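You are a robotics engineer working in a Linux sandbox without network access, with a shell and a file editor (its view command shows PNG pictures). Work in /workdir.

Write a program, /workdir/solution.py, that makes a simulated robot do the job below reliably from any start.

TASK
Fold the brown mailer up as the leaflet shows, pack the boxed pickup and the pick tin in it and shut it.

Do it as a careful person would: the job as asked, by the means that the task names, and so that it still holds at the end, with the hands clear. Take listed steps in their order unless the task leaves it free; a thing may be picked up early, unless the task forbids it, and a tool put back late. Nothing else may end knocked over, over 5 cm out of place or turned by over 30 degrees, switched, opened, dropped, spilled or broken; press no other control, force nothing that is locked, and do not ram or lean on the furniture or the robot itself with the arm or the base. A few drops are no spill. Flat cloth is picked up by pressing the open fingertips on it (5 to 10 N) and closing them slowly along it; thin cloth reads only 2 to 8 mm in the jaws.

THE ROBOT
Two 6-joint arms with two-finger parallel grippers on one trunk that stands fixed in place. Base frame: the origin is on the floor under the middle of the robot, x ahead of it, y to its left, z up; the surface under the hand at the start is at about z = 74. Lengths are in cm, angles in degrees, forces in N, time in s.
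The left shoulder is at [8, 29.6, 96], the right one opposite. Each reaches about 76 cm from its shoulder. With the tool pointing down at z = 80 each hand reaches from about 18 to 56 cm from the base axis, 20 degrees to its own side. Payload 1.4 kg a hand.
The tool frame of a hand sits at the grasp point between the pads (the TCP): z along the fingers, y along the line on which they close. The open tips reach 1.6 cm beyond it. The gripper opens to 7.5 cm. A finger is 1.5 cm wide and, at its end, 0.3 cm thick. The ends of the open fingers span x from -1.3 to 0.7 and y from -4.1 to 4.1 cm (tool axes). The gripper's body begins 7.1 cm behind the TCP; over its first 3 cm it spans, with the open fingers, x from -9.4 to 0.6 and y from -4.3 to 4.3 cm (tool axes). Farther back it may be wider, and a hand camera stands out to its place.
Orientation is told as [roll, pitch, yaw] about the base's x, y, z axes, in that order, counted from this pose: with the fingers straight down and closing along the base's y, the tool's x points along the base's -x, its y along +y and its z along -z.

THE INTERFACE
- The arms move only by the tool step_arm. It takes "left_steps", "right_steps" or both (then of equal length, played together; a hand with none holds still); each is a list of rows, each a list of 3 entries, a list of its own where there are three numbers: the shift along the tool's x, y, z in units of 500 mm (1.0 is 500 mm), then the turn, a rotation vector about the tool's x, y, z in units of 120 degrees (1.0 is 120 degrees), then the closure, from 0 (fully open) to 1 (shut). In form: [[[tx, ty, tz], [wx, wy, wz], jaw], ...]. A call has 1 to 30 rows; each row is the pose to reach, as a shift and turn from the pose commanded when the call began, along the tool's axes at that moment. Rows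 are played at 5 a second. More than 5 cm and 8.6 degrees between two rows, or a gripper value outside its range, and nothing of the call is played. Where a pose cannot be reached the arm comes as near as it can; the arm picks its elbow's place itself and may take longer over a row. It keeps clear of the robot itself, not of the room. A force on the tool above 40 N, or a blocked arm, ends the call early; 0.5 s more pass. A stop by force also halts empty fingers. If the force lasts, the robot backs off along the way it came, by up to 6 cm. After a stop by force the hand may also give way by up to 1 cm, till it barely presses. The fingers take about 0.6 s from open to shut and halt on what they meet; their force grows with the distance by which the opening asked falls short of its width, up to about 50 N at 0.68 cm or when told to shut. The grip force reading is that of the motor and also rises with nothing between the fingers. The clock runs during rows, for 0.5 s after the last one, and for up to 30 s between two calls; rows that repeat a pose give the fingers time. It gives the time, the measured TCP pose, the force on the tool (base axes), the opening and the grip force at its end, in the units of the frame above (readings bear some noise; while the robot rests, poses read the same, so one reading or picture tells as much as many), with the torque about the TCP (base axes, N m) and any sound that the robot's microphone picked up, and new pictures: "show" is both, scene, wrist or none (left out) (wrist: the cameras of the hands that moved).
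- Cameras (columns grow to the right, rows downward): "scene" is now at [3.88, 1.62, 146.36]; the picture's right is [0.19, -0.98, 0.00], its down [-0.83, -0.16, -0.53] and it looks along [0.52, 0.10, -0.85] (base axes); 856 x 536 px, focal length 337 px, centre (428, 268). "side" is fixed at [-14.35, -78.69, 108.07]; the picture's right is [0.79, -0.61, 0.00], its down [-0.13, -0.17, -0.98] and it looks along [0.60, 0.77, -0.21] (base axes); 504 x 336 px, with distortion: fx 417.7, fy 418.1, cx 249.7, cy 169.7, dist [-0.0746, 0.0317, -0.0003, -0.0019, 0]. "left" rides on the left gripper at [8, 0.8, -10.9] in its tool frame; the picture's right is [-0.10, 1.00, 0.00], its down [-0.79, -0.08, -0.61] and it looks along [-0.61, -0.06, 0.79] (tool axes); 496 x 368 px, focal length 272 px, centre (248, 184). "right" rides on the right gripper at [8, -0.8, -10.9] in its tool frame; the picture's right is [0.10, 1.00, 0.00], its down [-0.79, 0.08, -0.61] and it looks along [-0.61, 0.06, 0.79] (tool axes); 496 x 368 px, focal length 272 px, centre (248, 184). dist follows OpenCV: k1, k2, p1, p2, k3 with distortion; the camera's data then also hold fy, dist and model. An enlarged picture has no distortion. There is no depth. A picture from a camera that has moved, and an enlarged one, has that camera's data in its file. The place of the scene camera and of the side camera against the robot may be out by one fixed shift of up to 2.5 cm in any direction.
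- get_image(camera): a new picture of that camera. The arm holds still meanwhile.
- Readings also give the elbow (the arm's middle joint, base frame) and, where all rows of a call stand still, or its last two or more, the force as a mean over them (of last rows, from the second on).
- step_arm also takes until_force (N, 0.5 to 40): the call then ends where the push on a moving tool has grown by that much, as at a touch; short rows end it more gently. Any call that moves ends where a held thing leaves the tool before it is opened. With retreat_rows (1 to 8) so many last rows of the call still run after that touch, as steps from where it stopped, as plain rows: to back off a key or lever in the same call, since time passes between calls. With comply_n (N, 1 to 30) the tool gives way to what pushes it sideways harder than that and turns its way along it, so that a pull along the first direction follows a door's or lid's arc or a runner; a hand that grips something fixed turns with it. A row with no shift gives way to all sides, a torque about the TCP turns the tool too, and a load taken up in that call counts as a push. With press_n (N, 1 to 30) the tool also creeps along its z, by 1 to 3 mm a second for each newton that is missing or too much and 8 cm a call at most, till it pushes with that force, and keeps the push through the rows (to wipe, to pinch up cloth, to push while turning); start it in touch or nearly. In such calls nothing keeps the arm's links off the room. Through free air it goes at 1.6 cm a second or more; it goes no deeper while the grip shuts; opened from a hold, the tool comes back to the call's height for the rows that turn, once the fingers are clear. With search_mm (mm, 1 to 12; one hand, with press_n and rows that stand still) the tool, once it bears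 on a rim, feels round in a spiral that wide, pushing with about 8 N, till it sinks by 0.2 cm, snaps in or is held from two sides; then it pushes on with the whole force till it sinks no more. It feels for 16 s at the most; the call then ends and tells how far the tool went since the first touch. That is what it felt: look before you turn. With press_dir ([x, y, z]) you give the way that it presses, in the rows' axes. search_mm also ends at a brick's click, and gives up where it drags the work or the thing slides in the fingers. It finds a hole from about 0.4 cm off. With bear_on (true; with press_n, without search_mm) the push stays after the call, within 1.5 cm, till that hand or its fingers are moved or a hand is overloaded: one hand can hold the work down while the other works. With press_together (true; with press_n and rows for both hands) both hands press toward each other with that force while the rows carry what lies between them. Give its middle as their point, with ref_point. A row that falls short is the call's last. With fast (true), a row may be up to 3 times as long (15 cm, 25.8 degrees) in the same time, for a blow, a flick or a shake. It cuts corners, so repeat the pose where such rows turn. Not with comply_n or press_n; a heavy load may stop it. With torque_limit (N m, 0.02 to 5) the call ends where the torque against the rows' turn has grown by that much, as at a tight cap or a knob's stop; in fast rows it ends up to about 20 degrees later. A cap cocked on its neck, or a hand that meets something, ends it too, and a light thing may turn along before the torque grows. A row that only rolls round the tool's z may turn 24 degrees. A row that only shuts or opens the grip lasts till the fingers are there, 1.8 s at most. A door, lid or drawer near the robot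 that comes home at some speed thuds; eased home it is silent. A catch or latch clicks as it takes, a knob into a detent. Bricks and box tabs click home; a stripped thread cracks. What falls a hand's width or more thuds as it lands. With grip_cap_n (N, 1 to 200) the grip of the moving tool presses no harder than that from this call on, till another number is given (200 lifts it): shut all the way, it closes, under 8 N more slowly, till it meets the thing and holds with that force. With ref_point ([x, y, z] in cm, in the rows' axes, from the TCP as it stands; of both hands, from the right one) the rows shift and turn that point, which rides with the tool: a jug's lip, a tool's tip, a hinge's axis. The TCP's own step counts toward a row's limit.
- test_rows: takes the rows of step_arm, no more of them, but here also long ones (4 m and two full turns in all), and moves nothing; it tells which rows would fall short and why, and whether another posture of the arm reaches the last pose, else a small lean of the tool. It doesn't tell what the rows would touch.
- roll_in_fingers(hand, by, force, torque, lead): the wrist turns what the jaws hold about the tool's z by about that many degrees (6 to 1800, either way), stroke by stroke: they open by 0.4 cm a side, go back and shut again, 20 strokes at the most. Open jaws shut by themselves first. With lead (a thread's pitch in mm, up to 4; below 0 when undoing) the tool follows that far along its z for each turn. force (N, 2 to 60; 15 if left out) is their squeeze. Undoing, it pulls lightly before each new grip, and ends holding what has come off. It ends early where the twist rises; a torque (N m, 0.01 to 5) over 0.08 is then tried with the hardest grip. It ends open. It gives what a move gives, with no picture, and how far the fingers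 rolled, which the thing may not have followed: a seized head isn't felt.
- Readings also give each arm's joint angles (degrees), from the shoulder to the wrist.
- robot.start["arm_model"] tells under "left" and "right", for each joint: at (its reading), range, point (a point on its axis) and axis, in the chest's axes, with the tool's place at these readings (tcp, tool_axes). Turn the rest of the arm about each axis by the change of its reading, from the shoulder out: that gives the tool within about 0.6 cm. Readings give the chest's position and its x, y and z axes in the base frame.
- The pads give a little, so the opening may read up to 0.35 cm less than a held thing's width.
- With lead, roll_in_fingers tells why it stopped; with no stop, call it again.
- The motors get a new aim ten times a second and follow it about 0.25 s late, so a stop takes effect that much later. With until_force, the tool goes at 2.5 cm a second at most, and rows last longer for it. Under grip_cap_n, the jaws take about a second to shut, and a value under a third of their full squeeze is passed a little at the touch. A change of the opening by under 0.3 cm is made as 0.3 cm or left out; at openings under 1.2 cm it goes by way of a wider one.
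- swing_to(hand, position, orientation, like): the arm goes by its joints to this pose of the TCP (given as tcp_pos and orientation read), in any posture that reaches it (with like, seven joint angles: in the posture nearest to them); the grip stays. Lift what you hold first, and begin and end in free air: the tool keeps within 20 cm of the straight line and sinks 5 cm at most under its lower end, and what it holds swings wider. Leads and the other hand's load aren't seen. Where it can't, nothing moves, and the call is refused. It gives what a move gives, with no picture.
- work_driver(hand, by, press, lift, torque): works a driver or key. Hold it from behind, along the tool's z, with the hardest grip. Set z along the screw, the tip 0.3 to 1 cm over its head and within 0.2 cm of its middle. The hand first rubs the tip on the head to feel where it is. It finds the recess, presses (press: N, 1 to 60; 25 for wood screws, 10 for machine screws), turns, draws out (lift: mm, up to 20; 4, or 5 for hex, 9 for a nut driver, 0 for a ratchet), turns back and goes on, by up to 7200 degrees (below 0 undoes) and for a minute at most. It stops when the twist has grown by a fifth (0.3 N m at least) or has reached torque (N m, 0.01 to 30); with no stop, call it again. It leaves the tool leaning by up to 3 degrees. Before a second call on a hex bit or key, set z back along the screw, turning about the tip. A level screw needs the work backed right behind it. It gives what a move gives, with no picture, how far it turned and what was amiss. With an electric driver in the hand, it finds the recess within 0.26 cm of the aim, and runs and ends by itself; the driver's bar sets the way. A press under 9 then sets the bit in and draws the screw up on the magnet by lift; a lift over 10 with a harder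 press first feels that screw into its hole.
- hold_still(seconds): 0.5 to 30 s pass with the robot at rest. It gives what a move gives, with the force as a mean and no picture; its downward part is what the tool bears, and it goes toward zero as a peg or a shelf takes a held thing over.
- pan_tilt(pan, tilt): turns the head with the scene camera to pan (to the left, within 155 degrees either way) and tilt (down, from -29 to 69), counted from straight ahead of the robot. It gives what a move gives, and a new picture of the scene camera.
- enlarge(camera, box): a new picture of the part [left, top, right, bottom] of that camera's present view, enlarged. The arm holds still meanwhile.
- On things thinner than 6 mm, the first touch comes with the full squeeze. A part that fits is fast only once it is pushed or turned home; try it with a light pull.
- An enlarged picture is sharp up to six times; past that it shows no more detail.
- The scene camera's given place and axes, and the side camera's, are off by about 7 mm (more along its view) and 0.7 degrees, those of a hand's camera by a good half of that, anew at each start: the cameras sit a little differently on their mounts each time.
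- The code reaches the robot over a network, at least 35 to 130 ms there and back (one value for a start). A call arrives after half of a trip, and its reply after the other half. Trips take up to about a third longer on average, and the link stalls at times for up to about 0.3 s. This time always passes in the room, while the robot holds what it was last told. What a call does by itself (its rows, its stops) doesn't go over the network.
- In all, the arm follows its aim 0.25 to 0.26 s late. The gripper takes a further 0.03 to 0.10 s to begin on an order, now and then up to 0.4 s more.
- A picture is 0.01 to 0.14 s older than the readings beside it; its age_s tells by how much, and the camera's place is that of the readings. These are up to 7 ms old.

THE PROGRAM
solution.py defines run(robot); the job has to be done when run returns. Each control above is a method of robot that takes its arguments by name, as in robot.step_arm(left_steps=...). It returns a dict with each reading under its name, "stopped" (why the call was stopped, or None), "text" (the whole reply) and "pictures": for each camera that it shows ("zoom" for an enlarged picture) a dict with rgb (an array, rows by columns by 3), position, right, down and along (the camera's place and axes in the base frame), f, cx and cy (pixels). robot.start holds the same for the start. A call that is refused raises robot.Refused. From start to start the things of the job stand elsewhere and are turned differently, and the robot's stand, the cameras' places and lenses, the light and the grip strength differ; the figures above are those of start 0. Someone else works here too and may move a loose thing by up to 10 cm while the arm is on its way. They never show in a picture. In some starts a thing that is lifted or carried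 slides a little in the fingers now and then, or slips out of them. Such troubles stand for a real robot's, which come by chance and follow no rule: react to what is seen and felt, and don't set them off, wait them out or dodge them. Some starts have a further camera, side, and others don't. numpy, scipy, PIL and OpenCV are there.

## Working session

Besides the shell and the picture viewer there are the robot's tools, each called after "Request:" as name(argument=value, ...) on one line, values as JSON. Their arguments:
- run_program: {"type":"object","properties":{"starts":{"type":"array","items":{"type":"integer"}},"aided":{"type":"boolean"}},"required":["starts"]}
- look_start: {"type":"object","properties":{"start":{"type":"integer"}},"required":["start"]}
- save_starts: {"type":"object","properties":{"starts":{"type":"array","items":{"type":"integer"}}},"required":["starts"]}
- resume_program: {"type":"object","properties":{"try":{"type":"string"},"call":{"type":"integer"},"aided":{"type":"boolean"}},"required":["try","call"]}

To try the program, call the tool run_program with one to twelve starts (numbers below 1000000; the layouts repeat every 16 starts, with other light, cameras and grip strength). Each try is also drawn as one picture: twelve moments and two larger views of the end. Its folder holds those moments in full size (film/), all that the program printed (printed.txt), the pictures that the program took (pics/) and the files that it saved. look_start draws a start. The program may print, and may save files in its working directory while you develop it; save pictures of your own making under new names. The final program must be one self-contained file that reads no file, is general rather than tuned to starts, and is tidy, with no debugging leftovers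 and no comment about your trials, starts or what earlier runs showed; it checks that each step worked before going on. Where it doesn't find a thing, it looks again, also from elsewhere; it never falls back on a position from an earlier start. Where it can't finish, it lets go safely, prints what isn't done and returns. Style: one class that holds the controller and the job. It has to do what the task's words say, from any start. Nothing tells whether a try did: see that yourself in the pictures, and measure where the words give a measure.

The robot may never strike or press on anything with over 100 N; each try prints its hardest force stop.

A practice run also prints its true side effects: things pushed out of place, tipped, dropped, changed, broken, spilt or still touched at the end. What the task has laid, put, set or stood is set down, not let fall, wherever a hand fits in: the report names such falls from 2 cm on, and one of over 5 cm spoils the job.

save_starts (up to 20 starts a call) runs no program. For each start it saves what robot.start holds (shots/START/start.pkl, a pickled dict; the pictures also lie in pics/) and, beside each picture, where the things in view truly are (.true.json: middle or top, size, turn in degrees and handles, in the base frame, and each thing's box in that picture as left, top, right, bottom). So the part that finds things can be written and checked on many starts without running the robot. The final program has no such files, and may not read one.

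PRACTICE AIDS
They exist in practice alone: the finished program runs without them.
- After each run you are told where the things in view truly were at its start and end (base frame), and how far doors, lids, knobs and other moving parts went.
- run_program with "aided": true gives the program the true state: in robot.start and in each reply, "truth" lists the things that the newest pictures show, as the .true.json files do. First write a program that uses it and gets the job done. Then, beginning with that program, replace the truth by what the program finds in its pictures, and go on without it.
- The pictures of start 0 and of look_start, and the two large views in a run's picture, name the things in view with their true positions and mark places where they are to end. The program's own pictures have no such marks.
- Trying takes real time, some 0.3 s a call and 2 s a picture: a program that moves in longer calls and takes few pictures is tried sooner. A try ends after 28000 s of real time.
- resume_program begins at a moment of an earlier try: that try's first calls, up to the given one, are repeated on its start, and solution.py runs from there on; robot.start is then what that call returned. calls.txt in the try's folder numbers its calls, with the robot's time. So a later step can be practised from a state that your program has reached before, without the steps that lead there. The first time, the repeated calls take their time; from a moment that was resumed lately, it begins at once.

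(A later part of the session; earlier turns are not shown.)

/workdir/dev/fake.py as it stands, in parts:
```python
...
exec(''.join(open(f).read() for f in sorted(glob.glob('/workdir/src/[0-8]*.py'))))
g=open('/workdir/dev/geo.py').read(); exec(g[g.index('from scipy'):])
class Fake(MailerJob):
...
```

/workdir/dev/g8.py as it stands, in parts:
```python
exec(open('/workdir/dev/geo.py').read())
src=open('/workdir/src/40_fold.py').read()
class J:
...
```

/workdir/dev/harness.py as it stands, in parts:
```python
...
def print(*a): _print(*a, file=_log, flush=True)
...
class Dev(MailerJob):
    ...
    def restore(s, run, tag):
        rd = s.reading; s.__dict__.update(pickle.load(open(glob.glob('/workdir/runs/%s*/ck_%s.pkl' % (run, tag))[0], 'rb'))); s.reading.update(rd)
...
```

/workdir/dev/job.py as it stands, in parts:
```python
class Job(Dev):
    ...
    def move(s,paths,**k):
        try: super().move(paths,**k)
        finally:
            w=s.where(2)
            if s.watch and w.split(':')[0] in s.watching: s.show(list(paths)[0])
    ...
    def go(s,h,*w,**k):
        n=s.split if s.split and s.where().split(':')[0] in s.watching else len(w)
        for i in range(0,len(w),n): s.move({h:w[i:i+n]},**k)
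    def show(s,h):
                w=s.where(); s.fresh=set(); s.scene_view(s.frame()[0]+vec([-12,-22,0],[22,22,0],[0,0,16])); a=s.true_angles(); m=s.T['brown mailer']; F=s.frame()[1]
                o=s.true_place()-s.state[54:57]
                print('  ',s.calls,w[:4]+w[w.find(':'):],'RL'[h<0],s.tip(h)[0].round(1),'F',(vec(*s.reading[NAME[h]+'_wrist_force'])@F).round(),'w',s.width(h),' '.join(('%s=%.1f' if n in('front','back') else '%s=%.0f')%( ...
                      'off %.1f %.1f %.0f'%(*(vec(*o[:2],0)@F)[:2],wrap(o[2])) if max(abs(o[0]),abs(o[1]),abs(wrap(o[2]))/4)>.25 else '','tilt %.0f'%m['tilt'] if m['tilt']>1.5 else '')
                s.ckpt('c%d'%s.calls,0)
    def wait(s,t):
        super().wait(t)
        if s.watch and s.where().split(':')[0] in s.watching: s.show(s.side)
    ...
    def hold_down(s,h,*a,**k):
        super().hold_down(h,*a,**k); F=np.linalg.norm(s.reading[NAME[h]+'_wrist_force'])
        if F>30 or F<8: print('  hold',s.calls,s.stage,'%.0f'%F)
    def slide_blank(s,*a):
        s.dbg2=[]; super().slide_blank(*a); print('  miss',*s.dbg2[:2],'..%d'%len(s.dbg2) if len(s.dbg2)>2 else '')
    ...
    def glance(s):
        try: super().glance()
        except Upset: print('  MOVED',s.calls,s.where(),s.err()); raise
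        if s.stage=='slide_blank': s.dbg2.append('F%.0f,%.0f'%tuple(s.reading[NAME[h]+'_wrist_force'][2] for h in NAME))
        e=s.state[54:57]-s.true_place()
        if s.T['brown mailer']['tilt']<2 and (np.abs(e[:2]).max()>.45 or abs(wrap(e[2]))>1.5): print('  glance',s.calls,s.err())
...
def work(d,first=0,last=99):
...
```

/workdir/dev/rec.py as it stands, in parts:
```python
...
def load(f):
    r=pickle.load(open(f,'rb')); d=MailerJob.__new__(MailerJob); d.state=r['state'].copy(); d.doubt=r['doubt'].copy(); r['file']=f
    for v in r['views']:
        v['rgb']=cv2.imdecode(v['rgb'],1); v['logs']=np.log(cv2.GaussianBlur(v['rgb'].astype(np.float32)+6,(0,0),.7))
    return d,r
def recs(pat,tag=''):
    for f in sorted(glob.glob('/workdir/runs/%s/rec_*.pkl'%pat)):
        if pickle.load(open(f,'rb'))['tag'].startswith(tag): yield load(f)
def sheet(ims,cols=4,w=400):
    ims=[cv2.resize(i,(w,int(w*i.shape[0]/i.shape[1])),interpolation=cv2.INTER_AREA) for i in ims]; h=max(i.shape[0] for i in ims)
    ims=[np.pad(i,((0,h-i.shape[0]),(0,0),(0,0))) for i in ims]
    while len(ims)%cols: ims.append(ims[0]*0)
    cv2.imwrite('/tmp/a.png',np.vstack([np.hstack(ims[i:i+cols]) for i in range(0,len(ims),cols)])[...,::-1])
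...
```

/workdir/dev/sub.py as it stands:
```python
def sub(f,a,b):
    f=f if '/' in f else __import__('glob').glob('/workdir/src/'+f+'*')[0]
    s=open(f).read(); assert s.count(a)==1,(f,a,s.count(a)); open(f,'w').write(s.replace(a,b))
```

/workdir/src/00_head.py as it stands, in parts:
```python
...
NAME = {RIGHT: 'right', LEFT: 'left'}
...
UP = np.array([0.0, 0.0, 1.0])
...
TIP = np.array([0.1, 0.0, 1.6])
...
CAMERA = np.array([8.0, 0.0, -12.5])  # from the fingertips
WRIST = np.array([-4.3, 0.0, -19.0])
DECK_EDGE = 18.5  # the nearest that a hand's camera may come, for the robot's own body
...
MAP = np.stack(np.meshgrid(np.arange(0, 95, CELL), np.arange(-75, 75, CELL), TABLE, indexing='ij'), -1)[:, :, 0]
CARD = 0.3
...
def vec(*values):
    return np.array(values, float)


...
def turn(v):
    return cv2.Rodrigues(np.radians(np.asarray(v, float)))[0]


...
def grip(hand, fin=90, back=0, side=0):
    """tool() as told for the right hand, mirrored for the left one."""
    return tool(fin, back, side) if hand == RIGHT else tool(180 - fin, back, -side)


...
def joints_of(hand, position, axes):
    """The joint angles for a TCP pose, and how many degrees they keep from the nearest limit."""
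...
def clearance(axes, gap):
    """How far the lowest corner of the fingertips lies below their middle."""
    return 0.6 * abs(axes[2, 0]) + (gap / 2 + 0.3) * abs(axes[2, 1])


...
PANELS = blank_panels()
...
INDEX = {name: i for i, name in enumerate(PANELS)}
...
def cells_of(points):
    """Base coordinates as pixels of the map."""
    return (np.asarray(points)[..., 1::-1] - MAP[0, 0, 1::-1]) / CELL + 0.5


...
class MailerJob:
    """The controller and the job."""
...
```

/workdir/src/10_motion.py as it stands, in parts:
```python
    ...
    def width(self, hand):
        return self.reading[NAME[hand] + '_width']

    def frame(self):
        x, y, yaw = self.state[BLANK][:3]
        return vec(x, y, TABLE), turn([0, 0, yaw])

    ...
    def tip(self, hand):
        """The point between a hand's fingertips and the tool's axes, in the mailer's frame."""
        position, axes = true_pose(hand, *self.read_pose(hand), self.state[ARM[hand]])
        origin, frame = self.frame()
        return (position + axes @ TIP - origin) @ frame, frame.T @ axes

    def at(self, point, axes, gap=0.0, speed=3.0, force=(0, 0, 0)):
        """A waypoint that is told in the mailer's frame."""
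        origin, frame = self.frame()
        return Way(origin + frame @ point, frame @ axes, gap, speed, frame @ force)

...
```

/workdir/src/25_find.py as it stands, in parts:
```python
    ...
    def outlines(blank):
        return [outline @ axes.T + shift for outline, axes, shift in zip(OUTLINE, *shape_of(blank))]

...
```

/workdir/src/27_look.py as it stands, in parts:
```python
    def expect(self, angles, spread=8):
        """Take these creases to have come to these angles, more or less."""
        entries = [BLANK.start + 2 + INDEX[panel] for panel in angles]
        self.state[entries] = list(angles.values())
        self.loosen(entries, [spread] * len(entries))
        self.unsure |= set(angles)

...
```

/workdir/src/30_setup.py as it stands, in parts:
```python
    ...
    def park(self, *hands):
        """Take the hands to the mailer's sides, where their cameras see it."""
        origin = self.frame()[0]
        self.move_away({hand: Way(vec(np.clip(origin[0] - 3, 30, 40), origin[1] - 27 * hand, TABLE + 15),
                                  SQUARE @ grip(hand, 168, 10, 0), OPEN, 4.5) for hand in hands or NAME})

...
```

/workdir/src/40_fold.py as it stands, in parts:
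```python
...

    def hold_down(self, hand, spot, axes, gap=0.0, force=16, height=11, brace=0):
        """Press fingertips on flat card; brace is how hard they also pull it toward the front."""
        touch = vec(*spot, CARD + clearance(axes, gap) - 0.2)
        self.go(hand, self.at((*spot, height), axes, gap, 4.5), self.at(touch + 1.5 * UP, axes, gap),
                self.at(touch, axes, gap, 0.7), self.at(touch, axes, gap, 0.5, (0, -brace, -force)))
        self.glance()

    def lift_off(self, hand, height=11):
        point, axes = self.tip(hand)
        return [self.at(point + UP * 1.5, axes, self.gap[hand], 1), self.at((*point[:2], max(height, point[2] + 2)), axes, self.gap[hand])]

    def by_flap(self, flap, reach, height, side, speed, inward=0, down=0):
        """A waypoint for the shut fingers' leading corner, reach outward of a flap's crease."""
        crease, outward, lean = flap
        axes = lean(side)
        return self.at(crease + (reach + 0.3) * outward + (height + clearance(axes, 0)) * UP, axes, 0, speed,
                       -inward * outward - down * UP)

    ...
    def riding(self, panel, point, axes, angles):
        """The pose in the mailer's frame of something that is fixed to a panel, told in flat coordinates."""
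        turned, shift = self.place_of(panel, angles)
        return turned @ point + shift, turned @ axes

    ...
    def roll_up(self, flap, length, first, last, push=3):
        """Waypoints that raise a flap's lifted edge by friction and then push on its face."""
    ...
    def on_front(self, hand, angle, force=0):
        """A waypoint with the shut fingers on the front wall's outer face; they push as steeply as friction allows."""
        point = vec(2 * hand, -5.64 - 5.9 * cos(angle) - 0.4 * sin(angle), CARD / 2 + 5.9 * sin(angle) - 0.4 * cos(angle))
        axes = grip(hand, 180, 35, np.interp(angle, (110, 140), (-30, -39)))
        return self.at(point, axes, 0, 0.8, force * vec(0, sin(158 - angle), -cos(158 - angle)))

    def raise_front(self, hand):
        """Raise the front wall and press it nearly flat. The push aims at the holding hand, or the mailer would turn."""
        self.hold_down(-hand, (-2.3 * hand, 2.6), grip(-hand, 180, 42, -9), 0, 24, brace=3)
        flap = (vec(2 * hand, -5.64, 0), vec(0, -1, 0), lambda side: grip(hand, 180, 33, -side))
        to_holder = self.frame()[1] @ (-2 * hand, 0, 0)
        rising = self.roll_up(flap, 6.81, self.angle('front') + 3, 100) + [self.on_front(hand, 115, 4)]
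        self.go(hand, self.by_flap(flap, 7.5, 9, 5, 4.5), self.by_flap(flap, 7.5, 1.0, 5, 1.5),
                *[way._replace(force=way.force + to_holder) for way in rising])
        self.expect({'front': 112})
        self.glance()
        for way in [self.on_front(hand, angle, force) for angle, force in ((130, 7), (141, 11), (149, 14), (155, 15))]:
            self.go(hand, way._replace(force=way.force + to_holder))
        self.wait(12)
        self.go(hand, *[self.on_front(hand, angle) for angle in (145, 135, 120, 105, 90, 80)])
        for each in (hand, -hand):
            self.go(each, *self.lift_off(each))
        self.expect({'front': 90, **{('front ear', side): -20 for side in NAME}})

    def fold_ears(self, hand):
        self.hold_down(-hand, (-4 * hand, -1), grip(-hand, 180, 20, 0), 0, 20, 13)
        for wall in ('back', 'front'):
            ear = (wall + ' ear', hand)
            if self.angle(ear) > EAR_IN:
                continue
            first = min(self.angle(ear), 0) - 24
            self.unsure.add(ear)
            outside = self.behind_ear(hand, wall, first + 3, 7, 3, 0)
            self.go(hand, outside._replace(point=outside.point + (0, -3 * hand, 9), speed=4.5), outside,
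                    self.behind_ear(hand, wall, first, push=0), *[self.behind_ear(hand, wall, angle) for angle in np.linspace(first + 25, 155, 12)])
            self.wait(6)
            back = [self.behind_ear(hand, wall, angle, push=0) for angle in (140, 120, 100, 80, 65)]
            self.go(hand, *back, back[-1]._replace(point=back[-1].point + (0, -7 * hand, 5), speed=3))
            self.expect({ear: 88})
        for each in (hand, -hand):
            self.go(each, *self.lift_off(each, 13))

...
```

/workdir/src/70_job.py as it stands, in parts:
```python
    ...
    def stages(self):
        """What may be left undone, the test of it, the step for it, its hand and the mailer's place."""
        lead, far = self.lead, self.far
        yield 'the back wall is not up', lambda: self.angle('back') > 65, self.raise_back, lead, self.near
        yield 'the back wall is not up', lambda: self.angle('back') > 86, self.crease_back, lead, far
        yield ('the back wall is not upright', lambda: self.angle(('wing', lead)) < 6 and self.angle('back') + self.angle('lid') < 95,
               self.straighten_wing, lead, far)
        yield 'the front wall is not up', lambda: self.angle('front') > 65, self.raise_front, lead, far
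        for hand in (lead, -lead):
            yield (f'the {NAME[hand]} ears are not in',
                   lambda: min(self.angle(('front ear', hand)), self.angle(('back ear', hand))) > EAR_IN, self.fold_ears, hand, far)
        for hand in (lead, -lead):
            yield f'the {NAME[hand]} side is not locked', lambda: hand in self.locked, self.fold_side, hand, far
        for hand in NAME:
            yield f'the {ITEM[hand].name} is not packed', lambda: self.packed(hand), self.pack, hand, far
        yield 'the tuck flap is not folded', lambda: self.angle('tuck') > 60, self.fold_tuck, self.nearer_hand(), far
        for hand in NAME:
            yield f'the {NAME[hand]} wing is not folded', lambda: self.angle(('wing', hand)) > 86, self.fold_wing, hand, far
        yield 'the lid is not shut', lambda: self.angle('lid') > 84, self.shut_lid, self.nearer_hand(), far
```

Request:
resume_program(try="100_start1", call=207, aided=true)

```text
start 1: the program ran to its end; ended at 393 s after 27 calls; force stops 0; side effects: none; picture: runs/101_start1/film.png
truly, at the start (base frame, cm): brown mailer middle [40.9, 5.4, 74.1], turned 106.0 degrees; boxed pickup middle [60.8, 30.8, 75.3], turned 137.0 degrees; brown mailer inside top [40.5, 5.2, 74.3], turned 106.0 degrees; pick tin middle [42.8, -31.2, 74.8], turned 137.0 degrees; brown mailer left back ear middle [35.6, -8.2, 74.1], turned to 0.0 degrees (shut 90.0, open 0.0); brown mailer left lid wing middle [26.7, -10.1, 74.1], turned to 0.0 degrees (shut 90.0, open 0.0); brown mailer left outer wall middle [44.5, -6.9, 74.1], turned to -0.0 degrees (shut 90.0, open 0.0); brown mailer back wall middle [32.2, 2.8, 74.1], turned to -0.0 degrees (shut 90.0, open 0.0); brown mailer lid middle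 [23.6, 0.2, 74.1], turned to -0.0 degrees (shut 90.0, open 0.0); brown mailer left wall top middle [45.6, -10.6, 74.1], turned to 0.0 degrees (shut 90.0, open 0.0); brown mailer left inner wall middle [46.6, -14.1, 74.1], turned to 0.0 degrees (shut 90.0, open 0.0); brown mailer tuck flap middle [15.4, -2.2, 74.1], turned to -0.0 degrees (shut 90.0, open 0.0); brown mailer left front ear middle [52.8, -3.2, 74.1], turned to -0.0 degrees (shut 90.0, open 0.0); brown mailer right lid wing middle [20.6, 10.6, 74.1], turned to -0.0 degrees (shut 90.0, open 0.0); brown mailer right back ear middle [29.0, 13.9, 74.1], turned to -0.0 degrees (shut 90.0, open 0.0); brown mailer front wall middle [49.6, 7.9, 74.1], turned to 0.0 degrees (shut 90.0, open 0.0)
truly, at the end (base frame, cm): brown mailer middle [38.9, -11.3, 74.2], turned -93.0 degrees; boxed pickup middle [55.7, 35.3, 75.3], turned -160.0 degrees; brown mailer inside top [39.3, -11.3, 74.3], turned -93.0 degrees; pick tin middle [41.6, -51.6, 74.8], turned 119.0 degrees; brown mailer right inner wall middle [37.7, -31.6, 74.2], turned to 0.2 degrees (shut 90.0, open 0.0); brown mailer left inner wall middle [40.1, 9.0, 74.2], turned to 0.1 degrees (shut 90.0, open 0.0); brown mailer right lid wing middle [46.4, -22.5, 86.3], turned to 0.2 degrees (shut 90.0, open 0.0); brown mailer right wall top middle [37.9, -27.8, 74.2], turned to 0.0 degrees (shut 90.0, open 0.0); brown mailer left wall top middle [39.9, 5.3, 74.2], turned to 0.3 degrees (shut 90.0, open 0.0); brown mailer left front ear middle [32.8, 0.3, 77.5], turned to -30.6 degrees (shut 90.0, open 0.0); brown mailer right front ear middle [31.4, -22.0, 77.5], turned to -30.6 degrees (shut 90.0, open 0.0); brown mailer left lid wing middle [47.7, -1.0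, 86.3], turned to -1.6 degrees (shut 90.0, open 0.0); brown mailer right outer wall middle [38.2, -24.1, 74.2], turned to -0.0 degrees (shut 90.0, open 0.0); brown mailer right back ear middle [45.8, -22.9, 77.2], turned to -29.1 degrees (shut 90.0, open 0.0); brown mailer left outer wall middle [39.7, 1.5, 74.2], turned to 0.0 degrees (shut 90.0, open 0.0); brown mailer left back ear middle [46.9, -0.4, 77.2], turned to -22.6 degrees (shut 90.0, open 0.0)
truly, parts that move: brown mailer left back ear turns from 90 (shut) to 0 (open) degrees: 0 at the start, -58.2 to 0.1 on the way, -22.6 at the end; brown mailer left lid wing turns from 90 (shut) to 0 (open) degrees: 0 at the start, -22.9 to 31.9 on the way, -1.6 at the end; brown mailer left outer wall turns from 90 (shut) to 0 (open) degrees: -0 at the start, -0 to 4.8 on the way, 0 at the end; brown mailer back wall turns from 90 (shut) to 0 (open) degrees: -0 at the start, -0.1 to 156.2 on the way, 78.3 at the end; brown mailer lid turns from 90 (shut) to 0 (open) degrees: -0 at the start, -0 to 16.3 on the way, 0.9 at the end; brown mailer left wall top turns from 90 (shut) to 0 (open) degrees: 0 at the start, 0 to 0.3 on the way, 0.3 at the end; brown mailer left inner wall turns from 90 (shut) to 0 (open) degrees: 0 at the start, 0 to 0.1 on the way, 0.1 at the end; brown mailer tuck flap turns from 90 (shut) to 0 (open) degrees: -0 at the start, -0 to 0.3 on the way, 0.3 at the end
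```

```bash
cd /workdir && dev/l
```

```text
== runs/101_start1
   212 rais:1189 L [-1.3 -4.   5.7] F [-2. -5.  3.] w 0.0 front=108.2 Rfe=1 Lfe=0  
   215 rais:1194 L [-1.9 -3.4  4.4] F [ -8. -13.  17.] w 0.0 front=120.1 Rfe=1 Lfe=0  
   217 rais:1194 L [-2.  -2.1  3.3] F [-0. -3.  8.] w 0.0 front=135.8 Rfe=-2 Lfe=-2 off 0.4 0.6 -4 
   219 rais:1194 L [-2.  -1.8  2.7] F [-2. -5. 16.] w 0.0 front=143.4 Rfe=-17 Lfe=-17 off 0.4 0.6 -4 
   221 rais:1194 L [-2.1 -1.6  2.2] F [-7. -9. 22.] w 0.0 front=149.7 Rfe=-36 Lfe=-36 off 0.4 0.6 -4 
   223 rais:1195 L [-2.1 -1.5  1.9] F [ 0. -1. 12.] w 0.0 front=154.3 Rfe=-56 Lfe=-56 off 0.4 0.6 -4 
   225 rais:1196 L [-2.1 -7.1  5.7] F [ 3.  2. -2.] w 0.0 front=92.0 Rfe=-31 Lfe=-31 off 0.4 0.6 -4 
   227 rais:1198 L [-2.  -7.  10.8] F [-0. -0. -2.] w 0.0 front=92.0 Rfe=-31 Lfe=-31 off 0.4 0.6 -4 
   229 rais:1198 R [ 3.8  2.  10.9] F [ 1.  0. -3.] w 0.0 front=91.9 Rfe=-31 Lfe=-31 off 0.5 -0.1 -4 
raise_frontL 234 (38.9 -11.3 -93)    front=91 lid=1 Rfe=-29 Lfe=-29
```

```bash
cd /workdir && cat > /tmp/e.py <<'EOF'
import sys; sys.path.insert(0,'/workdir/dev')
from sub import sub
sub('40','''        """Press fingertips on flat card; brace is how hard they also pull it toward the front."""
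        touch = vec(*spot, CARD + clearance(axes, gap) - 0.2)
        self.go(hand, self.at((*spot, height), axes, gap, 4.5), self.at(touch + 1.5 * UP, axes, gap),
                self.at(touch, axes, gap, 0.7), self.at(touch, axes, gap, 0.5, (0, -brace, -force)))
        self.glance()
''','''        """Press fingertips on flat card; returns the waypoint of that."""
        touch = vec(*spot, CARD + clearance(axes, gap) - 0.2)
        pressing = self.at(touch, axes, gap, 0.5, -force * UP)
        self.go(hand, self.at((*spot, height), axes, gap, 4.5), self.at(touch + 1.5 * UP, axes, gap), self.at(touch, axes, gap, 0.7), pressing)
        self.glance()
        return pressing
''')
sub('40',"height=11, brace=0)","height=11)")
s=open('/workdir/src/40_fold.py').read()
a=s.index("    def raise_front("); b=s.index("    def fold_ears(")
s=s[:a]+'''    def raise_front(self, hand):
        """Raise the front wall and press it nearly flat. Its ears bind on the sides until they splay; so the
        hands then pull toward each other, or the mailer would slide and turn."""
        def push(ways, brace):
            between = self.frame()[1] @ (-0.7 * hand * brace, brace, 0)
            self.move({hand: [way._replace(force=way.force + between * (1, 1, 0) - self.frame()[1][:, 1] * brace) for way in ways],
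                       -hand: [holding._replace(force=holding.force - between)]})

        holding = self.hold_down(-hand, (-2.3 * hand, 2.6), grip(-hand, 180, 42, -9), 0, 22)
        flap = (vec(2 * hand, -5.64, 0), vec(0, -1, 0), lambda side: grip(hand, 180, 33, -side))
        self.go(hand, self.by_flap(flap, 7.5, 9, 5, 4.5), self.by_flap(flap, 7.5, 1.0, 5, 1.5))
        push(self.roll_up(flap, 6.81, self.angle('front') + 3, 100) + [self.on_front(hand, 112, 4)], 2.5)
        self.expect({'front': 108, **{('front ear', side): 0 for side in NAME}})
        self.glance()
        for angle, force, brace in ((118, 6, 4), (123, 7, 6), (128, 8, 7), (134, 9, 7), (141, 11, 5), (146, 13, 3), (150, 14, 2), (155, 15, 2)):
            push([self.on_front(hand, angle, force)], brace)
            self.wait(2)
        self.wait(10)
        push([self.on_front(hand, angle) for angle in (145, 135, 120, 105, 90, 80)], 0)
        for each in (hand, -hand):
            self.go(each, *self.lift_off(each))
        self.expect({'front': 90, **{('front ear', side): -30 for side in NAME}})

'''+s[b:]
open('/workdir/src/40_fold.py','w').write(s)
sub('/workdir/dev/job.py',"super().hold_down(h,*a,**k); F=","r=super().hold_down(h,*a,**k); F=")
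sub('/workdir/dev/job.py',"""print('  hold',s.calls,s.stage,'%.0f'%F)""","""print('  hold',s.calls,s.stage,'%.0f'%F)
        return r""")
sub('/workdir/dev/job.py',"""'w',s.width(h),' '.join""","""*(['H',(vec(*s.reading[NAME[-h]+'_wrist_force'])@F).round()] if getattr(s,'both',0) else ['w',s.width(h)]),' '.join""")
EOF
python3 /tmp/e.py; cat > dev/r.py <<'EOF'
def run(robot):
    d=Job(robot); d.restore('100_start1','4'); d.give_up=1; d.both=1; d.watch=['front',('front ear',1),('front ear',-1)]; d.watching=('raise_front','push'); work(d,4,4)
EOF
dev/mk r
```

```text
(no output)
```

Request:
resume_program(try="100_start1", call=207, aided=true)

```text
start 1: the program ran to its end; ended at 417 s after 52 calls; force stops 0; side effects: none; picture: runs/102_start1/film.png
truly, at the start (base frame, cm): brown mailer middle [40.9, 5.4, 74.1], turned 106.0 degrees; boxed pickup middle [60.8, 30.8, 75.3], turned 137.0 degrees; brown mailer inside top [40.5, 5.2, 74.3], turned 106.0 degrees; pick tin middle [42.8, -31.2, 74.8], turned 137.0 degrees; brown mailer left back ear middle [35.6, -8.2, 74.1], turned to 0.0 degrees (shut 90.0, open 0.0); brown mailer left lid wing middle [26.7, -10.1, 74.1], turned to 0.0 degrees (shut 90.0, open 0.0); brown mailer left outer wall middle [44.5, -6.9, 74.1], turned to -0.0 degrees (shut 90.0, open 0.0); brown mailer back wall middle [32.2, 2.8, 74.1], turned to -0.0 degrees (shut 90.0, open 0.0); brown mailer lid middle [23.6, 0.2, 74.1], turned to -0.0 degrees (shut 90.0, open 0.0); brown mailer left wall top middle [45.6, -10.6, 74.1], turned to 0.0 degrees (shut 90.0, open 0.0); brown mailer left inner wall middle [46.6, -14.1, 74.1], turned to 0.0 degrees (shut 90.0, open 0.0); brown mailer tuck flap middle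 [15.4, -2.2, 74.1], turned to -0.0 degrees (shut 90.0, open 0.0); brown mailer left front ear middle [52.8, -3.2, 74.1], turned to -0.0 degrees (shut 90.0, open 0.0); brown mailer right lid wing middle [20.6, 10.6, 74.1], turned to -0.0 degrees (shut 90.0, open 0.0); brown mailer right back ear middle [29.0, 13.9, 74.1], turned to -0.0 degrees (shut 90.0, open 0.0); brown mailer front wall middle [49.6, 7.9, 74.1], turned to 0.0 degrees (shut 90.0, open 0.0)
truly, at the end (base frame, cm): brown mailer middle [39.0, -11.3, 74.2], turned -92.0 degrees; boxed pickup middle [55.7, 35.3, 75.3], turned -160.0 degrees; brown mailer inside top [39.4, -11.3, 74.3], turned -92.0 degrees; pick tin middle [41.6, -51.6, 74.8], turned 119.0 degrees; brown mailer right inner wall middle [38.2, -31.6, 74.2], turned to 0.1 degrees (shut 90.0, open 0.0); brown mailer left inner wall middle [39.8, 9.0, 74.2], turned to 0.1 degrees (shut 90.0, open 0.0); brown mailer right lid wing middle [46.6, -22.4, 86.3], turned to 0.2 degrees (shut 90.0, open 0.0); brown mailer right wall top middle [38.3, -27.9, 74.2], turned to 0.0 degrees (shut 90.0, open 0.0); brown mailer left wall top middle [39.6, 5.3, 74.2], turned to 0.3 degrees (shut 90.0, open 0.0); brown mailer right front ear middle [31.8, -22.3, 77.5], turned to -24.8 degrees (shut 90.0, open 0.0); brown mailer left front ear middle [32.7, 0.2, 77.5], turned to -24.8 degrees (shut 90.0, open 0.0); brown mailer left lid wing middle [47.5, -0.9, 86.3], turned to -1.6 degrees (shut 90.0, open 0.0); brown mailer right outer wall middle [38.5, -24.1, 74.2], turned to -0.0 degrees (shut 90.0, open 0.0); brown mailer left outer wall middle [39.5, 1.5, 74.2], turned to 0.1 degrees (shut 90.0, open 0.0); brown mailer right back ear middle [46.1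, -22.8, 77.2], turned to -29.3 degrees (shut 90.0, open 0.0); brown mailer left back ear middle [46.7, -0.3, 77.2], turned to -22.6 degrees (shut 90.0, open 0.0)
truly, parts that move: brown mailer left back ear turns from 90 (shut) to 0 (open) degrees: 0 at the start, -22.6 to 0 on the way, -22.6 at the end; brown mailer left lid wing turns from 90 (shut) to 0 (open) degrees: 0 at the start, -1.6 to 0 on the way, -1.6 at the end; brown mailer left outer wall turns from 90 (shut) to 0 (open) degrees: -0 at the start, -0 to 0.3 on the way, 0.1 at the end; brown mailer back wall turns from 90 (shut) to 0 (open) degrees: -0 at the start, -0 to 79.8 on the way, 78.1 at the end; brown mailer lid turns from 90 (shut) to 0 (open) degrees: -0 at the start, -0 to 2 on the way, 1.4 at the end; brown mailer left wall top turns from 90 (shut) to 0 (open) degrees: 0 at the start, 0 to 0.3 on the way, 0.3 at the end; brown mailer left inner wall turns from 90 (shut) to 0 (open) degrees: 0 at the start, 0 to 0.1 on the way, 0.1 at the end; brown mailer tuck flap turns from 90 (shut) to 0 (open) degrees: -0 at the start, -0 to 0.3 on the way, 0.3 at the end
```

```bash
cd /workdir && dev/l
```

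```text
== runs/102_start1
   211 rais:1194 L [ -2.  -13.5   1.4] F [-1. -0.  2.] H [ 2. -2. 26.] front=18.6 Rfe=1 Lfe=0  
   213 push:1189 L [-1.4 -4.3  5.8] F [ 1. -4.  3.] H [ 5.  1. 26.] front=105.9 Rfe=1 Lfe=0  
   216 push:1189 L [-1.4 -3.7  5.6] F [ 1. -3.  3.] H [ 5.  3. 25.] front=113.4 Rfe=1 Lfe=0  
   218 rais:1200 L [-1.4 -3.7  5.5] F [ 0. -3.  2.] H [ 5.  2. 24.] front=113.6 Rfe=1 Lfe=0  
   220 push:1189 L [-1.4 -3.5  5.1] F [-2. -4.  2.] H [ 6.  5. 24.] front=117.7 Rfe=1 Lfe=0  
   222 rais:1200 L [-1.4 -3.5  5. ] F [-2. -3.  3.] H [ 7.  4. 25.] front=117.9 Rfe=1 Lfe=0  
   224 push:1189 L [-1.4 -3.2  4.8] F [-5. -6. 10.] H [ 8.  8. 24.] front=120.9 Rfe=1 Lfe=0  
   226 rais:1200 L [-1.4 -3.2  4.8] F [-5. -7. 10.] H [ 7.  8. 24.] front=120.9 Rfe=1 Lfe=0  
   228 push:1189 L [-1.4 -3.   4.6] F [-12. -18.  24.] H [ 7. 10. 25.] front=121.5 Rfe=1 Lfe=0  
   230 rais:1200 L [-1.4 -3.   4.6] F [-12. -18.  23.] H [ 7. 10. 24.] front=121.5 Rfe=1 Lfe=0  
   232 push:1189 L [-1.7 -2.1  3.6] F [-0. -2.  7.] H [ 7.  3. 26.] front=134.4 Rfe=-0 Lfe=-0 off 0.3 0.5 -3 
   234 rais:1200 L [-1.7 -2.1  3.6] F [-0. -2.  6.] H [ 7.  4. 24.] front=134.5 Rfe=-0 Lfe=-0 off 0.3 0.5 -3 
   236 push:1189 L [-1.8 -1.9  3.1] F [ 0. -4. 12.] H [ 6. -0. 25.] front=139.9 Rfe=-9 Lfe=-9 off 0.3 0.5 -3 
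   238 rais:1200 L [-1.8 -1.9  3.1] F [-0. -5.  9.] H [ 5.  0. 26.] front=140.2 Rfe=-11 Lfe=-11 off 0.3 0.5 -3 
   240 push:1189 L [-1.9 -1.7  2.7] F [-2. -6. 14.] H [ 4. -0. 26.] front=144.1 Rfe=-19 Lfe=-19 off 0.3 0.5 -3 
   242 rais:1200 L [-1.9 -1.7  2.7] F [-1. -5. 14.] H [ 5. -0. 26.] front=144.6 Rfe=-22 Lfe=-22 off 0.3 0.5 -3 
   244 push:1189 L [-1.9 -1.6  2.3] F [-5. -7. 20.] H [ 4. -1. 25.] front=148.8 Rfe=-33 Lfe=-33 off 0.3 0.5 -3 
   246 rais:1200 L [-1.8 -1.5  2.2] F [ 0. -4. 14.] H [ 4. -1. 25.] front=150.7 Rfe=-42 Lfe=-42 off 0.3 0.5 -3 
   248 rais:1201 L [-1.9 -1.5  2.2] F [ 2. -3. 12.] H [ 5. -0. 26.] front=151.6 Rfe=-46 Lfe=-46 off 0.3 0.5 -3 
   250 push:1189 L [-2.1 -7.1  5.7] F [ 2.  1. -1.] H [ 4. -2. 26.] front=90.5 Rfe=-25 Lfe=-25 off 0.3 0.5 -3 
   252 rais:1204 L [-2.1 -7.1 10.9] F [-0.  1. -2.] H [ 4. -2. 26.] front=90.5 Rfe=-25 Lfe=-25 off 0.3 0.5 -3 
   254 rais:1204 R [ 3.7  2.2 10.8] F [-0. -0. -2.] H [-0.  0. -2.] front=90.4 Rfe=-25 Lfe=-25 off 0.5 0.1 -3 
raise_frontL 259 (39.0 -11.3 -92)    front=90 lid=1 Rfe=-25 Lfe=-24
```

```bash
cd /workdir && cat > /tmp/v.py <<'EOF'
import glob,pickle
for run in sorted(glob.glob('runs/098*')+glob.glob('runs/100*')):
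    out=[];last=None
    for f in sorted(glob.glob(run+'/rec_*.pkl')):
        r=pickle.load(open(f,'rb')); a=r['angles']
        if not r['tag'].startswith(('look','raised')): continue
        v=tuple(a.get((e,s)) for e in('front ear','back ear') for s in(1,-1))
        if v!=last: out.append('%s %s f%.0f'%(r['tag'].split()[-1][:11],' '.join(str(x) for x in v),a.get('front',-1)))
        last=v
        if v[0] and v[0]<-10: break
    print(run[5:],' | '.join(out))
EOF
python3 /tmp/v.py
```

```text
098_start12 set_asideL -0.0 -0.0 0.0 0.0 f0 | raise_backR 0.1 0.9 -1.2 -1.2 f18 | crease_back 0.1 0.9 -33.0 -41.5 f19 | crease_back -1.2 0.9 -33.0 -41.9 f19
098_start4 set_asideL -0.0 -0.0 -0.0 0.0 f0 | slide_blank 0.1 0.1 0.2 0.1 f0 | raise_backR 0.1 0.9 -1.2 -1.2 f18 | crease_back 0.1 0.9 -20.5 -26.7 f19 | raise_front -41.4 -41.4 -20.5 -26.8 f95
098_start5 set_asideR -0.0 -0.0 0.0 0.0 f0 | raise_backR 0.1 0.9 -1.2 -1.2 f18 | crease_back 0.1 0.9 -18.6 -24.3 f18 | slide_blank 0.1 0.9 -18.7 -24.3 f44 | raise_front -37.8 -37.8 -18.7 -24.3 f94
100_start0 set_asideR -0.0 -0.0 0.0 0.0 f0 | raise_backR 0.1 0.8 -1.2 -1.2 f18 | slide_blank 0.1 0.7 -1.2 -1.2 f18 | crease_back 0.1 0.7 -26.0 -33.7 f18 | raise_front -33.8 -33.8 -26.2 -34.0 f93
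100_start1 set_asideR -0.0 -0.0 -0.0 0.0 f0 | slide_blank 0.1 0.1 0.1 0.1 f0 | raise_backL 0.9 0.1 -1.2 -1.2 f18 | crease_back 0.9 0.1 -29.4 -22.5 f19 | raise_front 0.9 0.1 -29.3 -22.7 f63 | raise_front 0.9 0.1 -29.3 -22.8 f65 | fold_earsL 0.9 86.8 -29.2 89.6 f54 | fold_earsR 89.2 86.7 86.6 89.6 f51 | fold_sideL 89.2 86.7 86.6 89.5 f51 | fold_sideL 89.0 86.7 86.4 84.1 f65
100_start3 set_asideR -0.0 -0.0 0.0 0.0 f0 | slide_blank 0.0 0.0 0.1 0.1 f0 | raise_backR 0.0 0.8 -1.2 -1.2 f18 | crease_back 0.0 0.8 -21.3 -27.9 f19 | straighten_ 0.0 0.8 -21.3 -27.8 f19 | raise_front -33.2 -33.2 -21.5 -27.8 f93
100_start6 set_asideL -0.0 -0.0 0.0 0.0 f0
100_start7 set_asideL -0.0 -0.0 0.0 0.0 f0 | slide_blank 0.0 0.0 0.1 0.0 f0 | raise_backL 0.8 0.1 -1.1 -1.1 f19 | slide_blank 0.8 0.0 -1.1 -1.1 f19
100_start8 set_asideR -0.0 -0.0 0.0 0.0 f0 | raise_backR 0.1 1.0 -1.1 -1.1 f18 | crease_back 0.1 1.0 -31.7 -40.3 f19 | straighten_ 0.1 1.0 -31.8 -40.1 f19 | raise_front 0.1 1.0 -32.0 -33.7 f60 | raise_front -28.2 -43.2 -31.8 -31.8 f91
```

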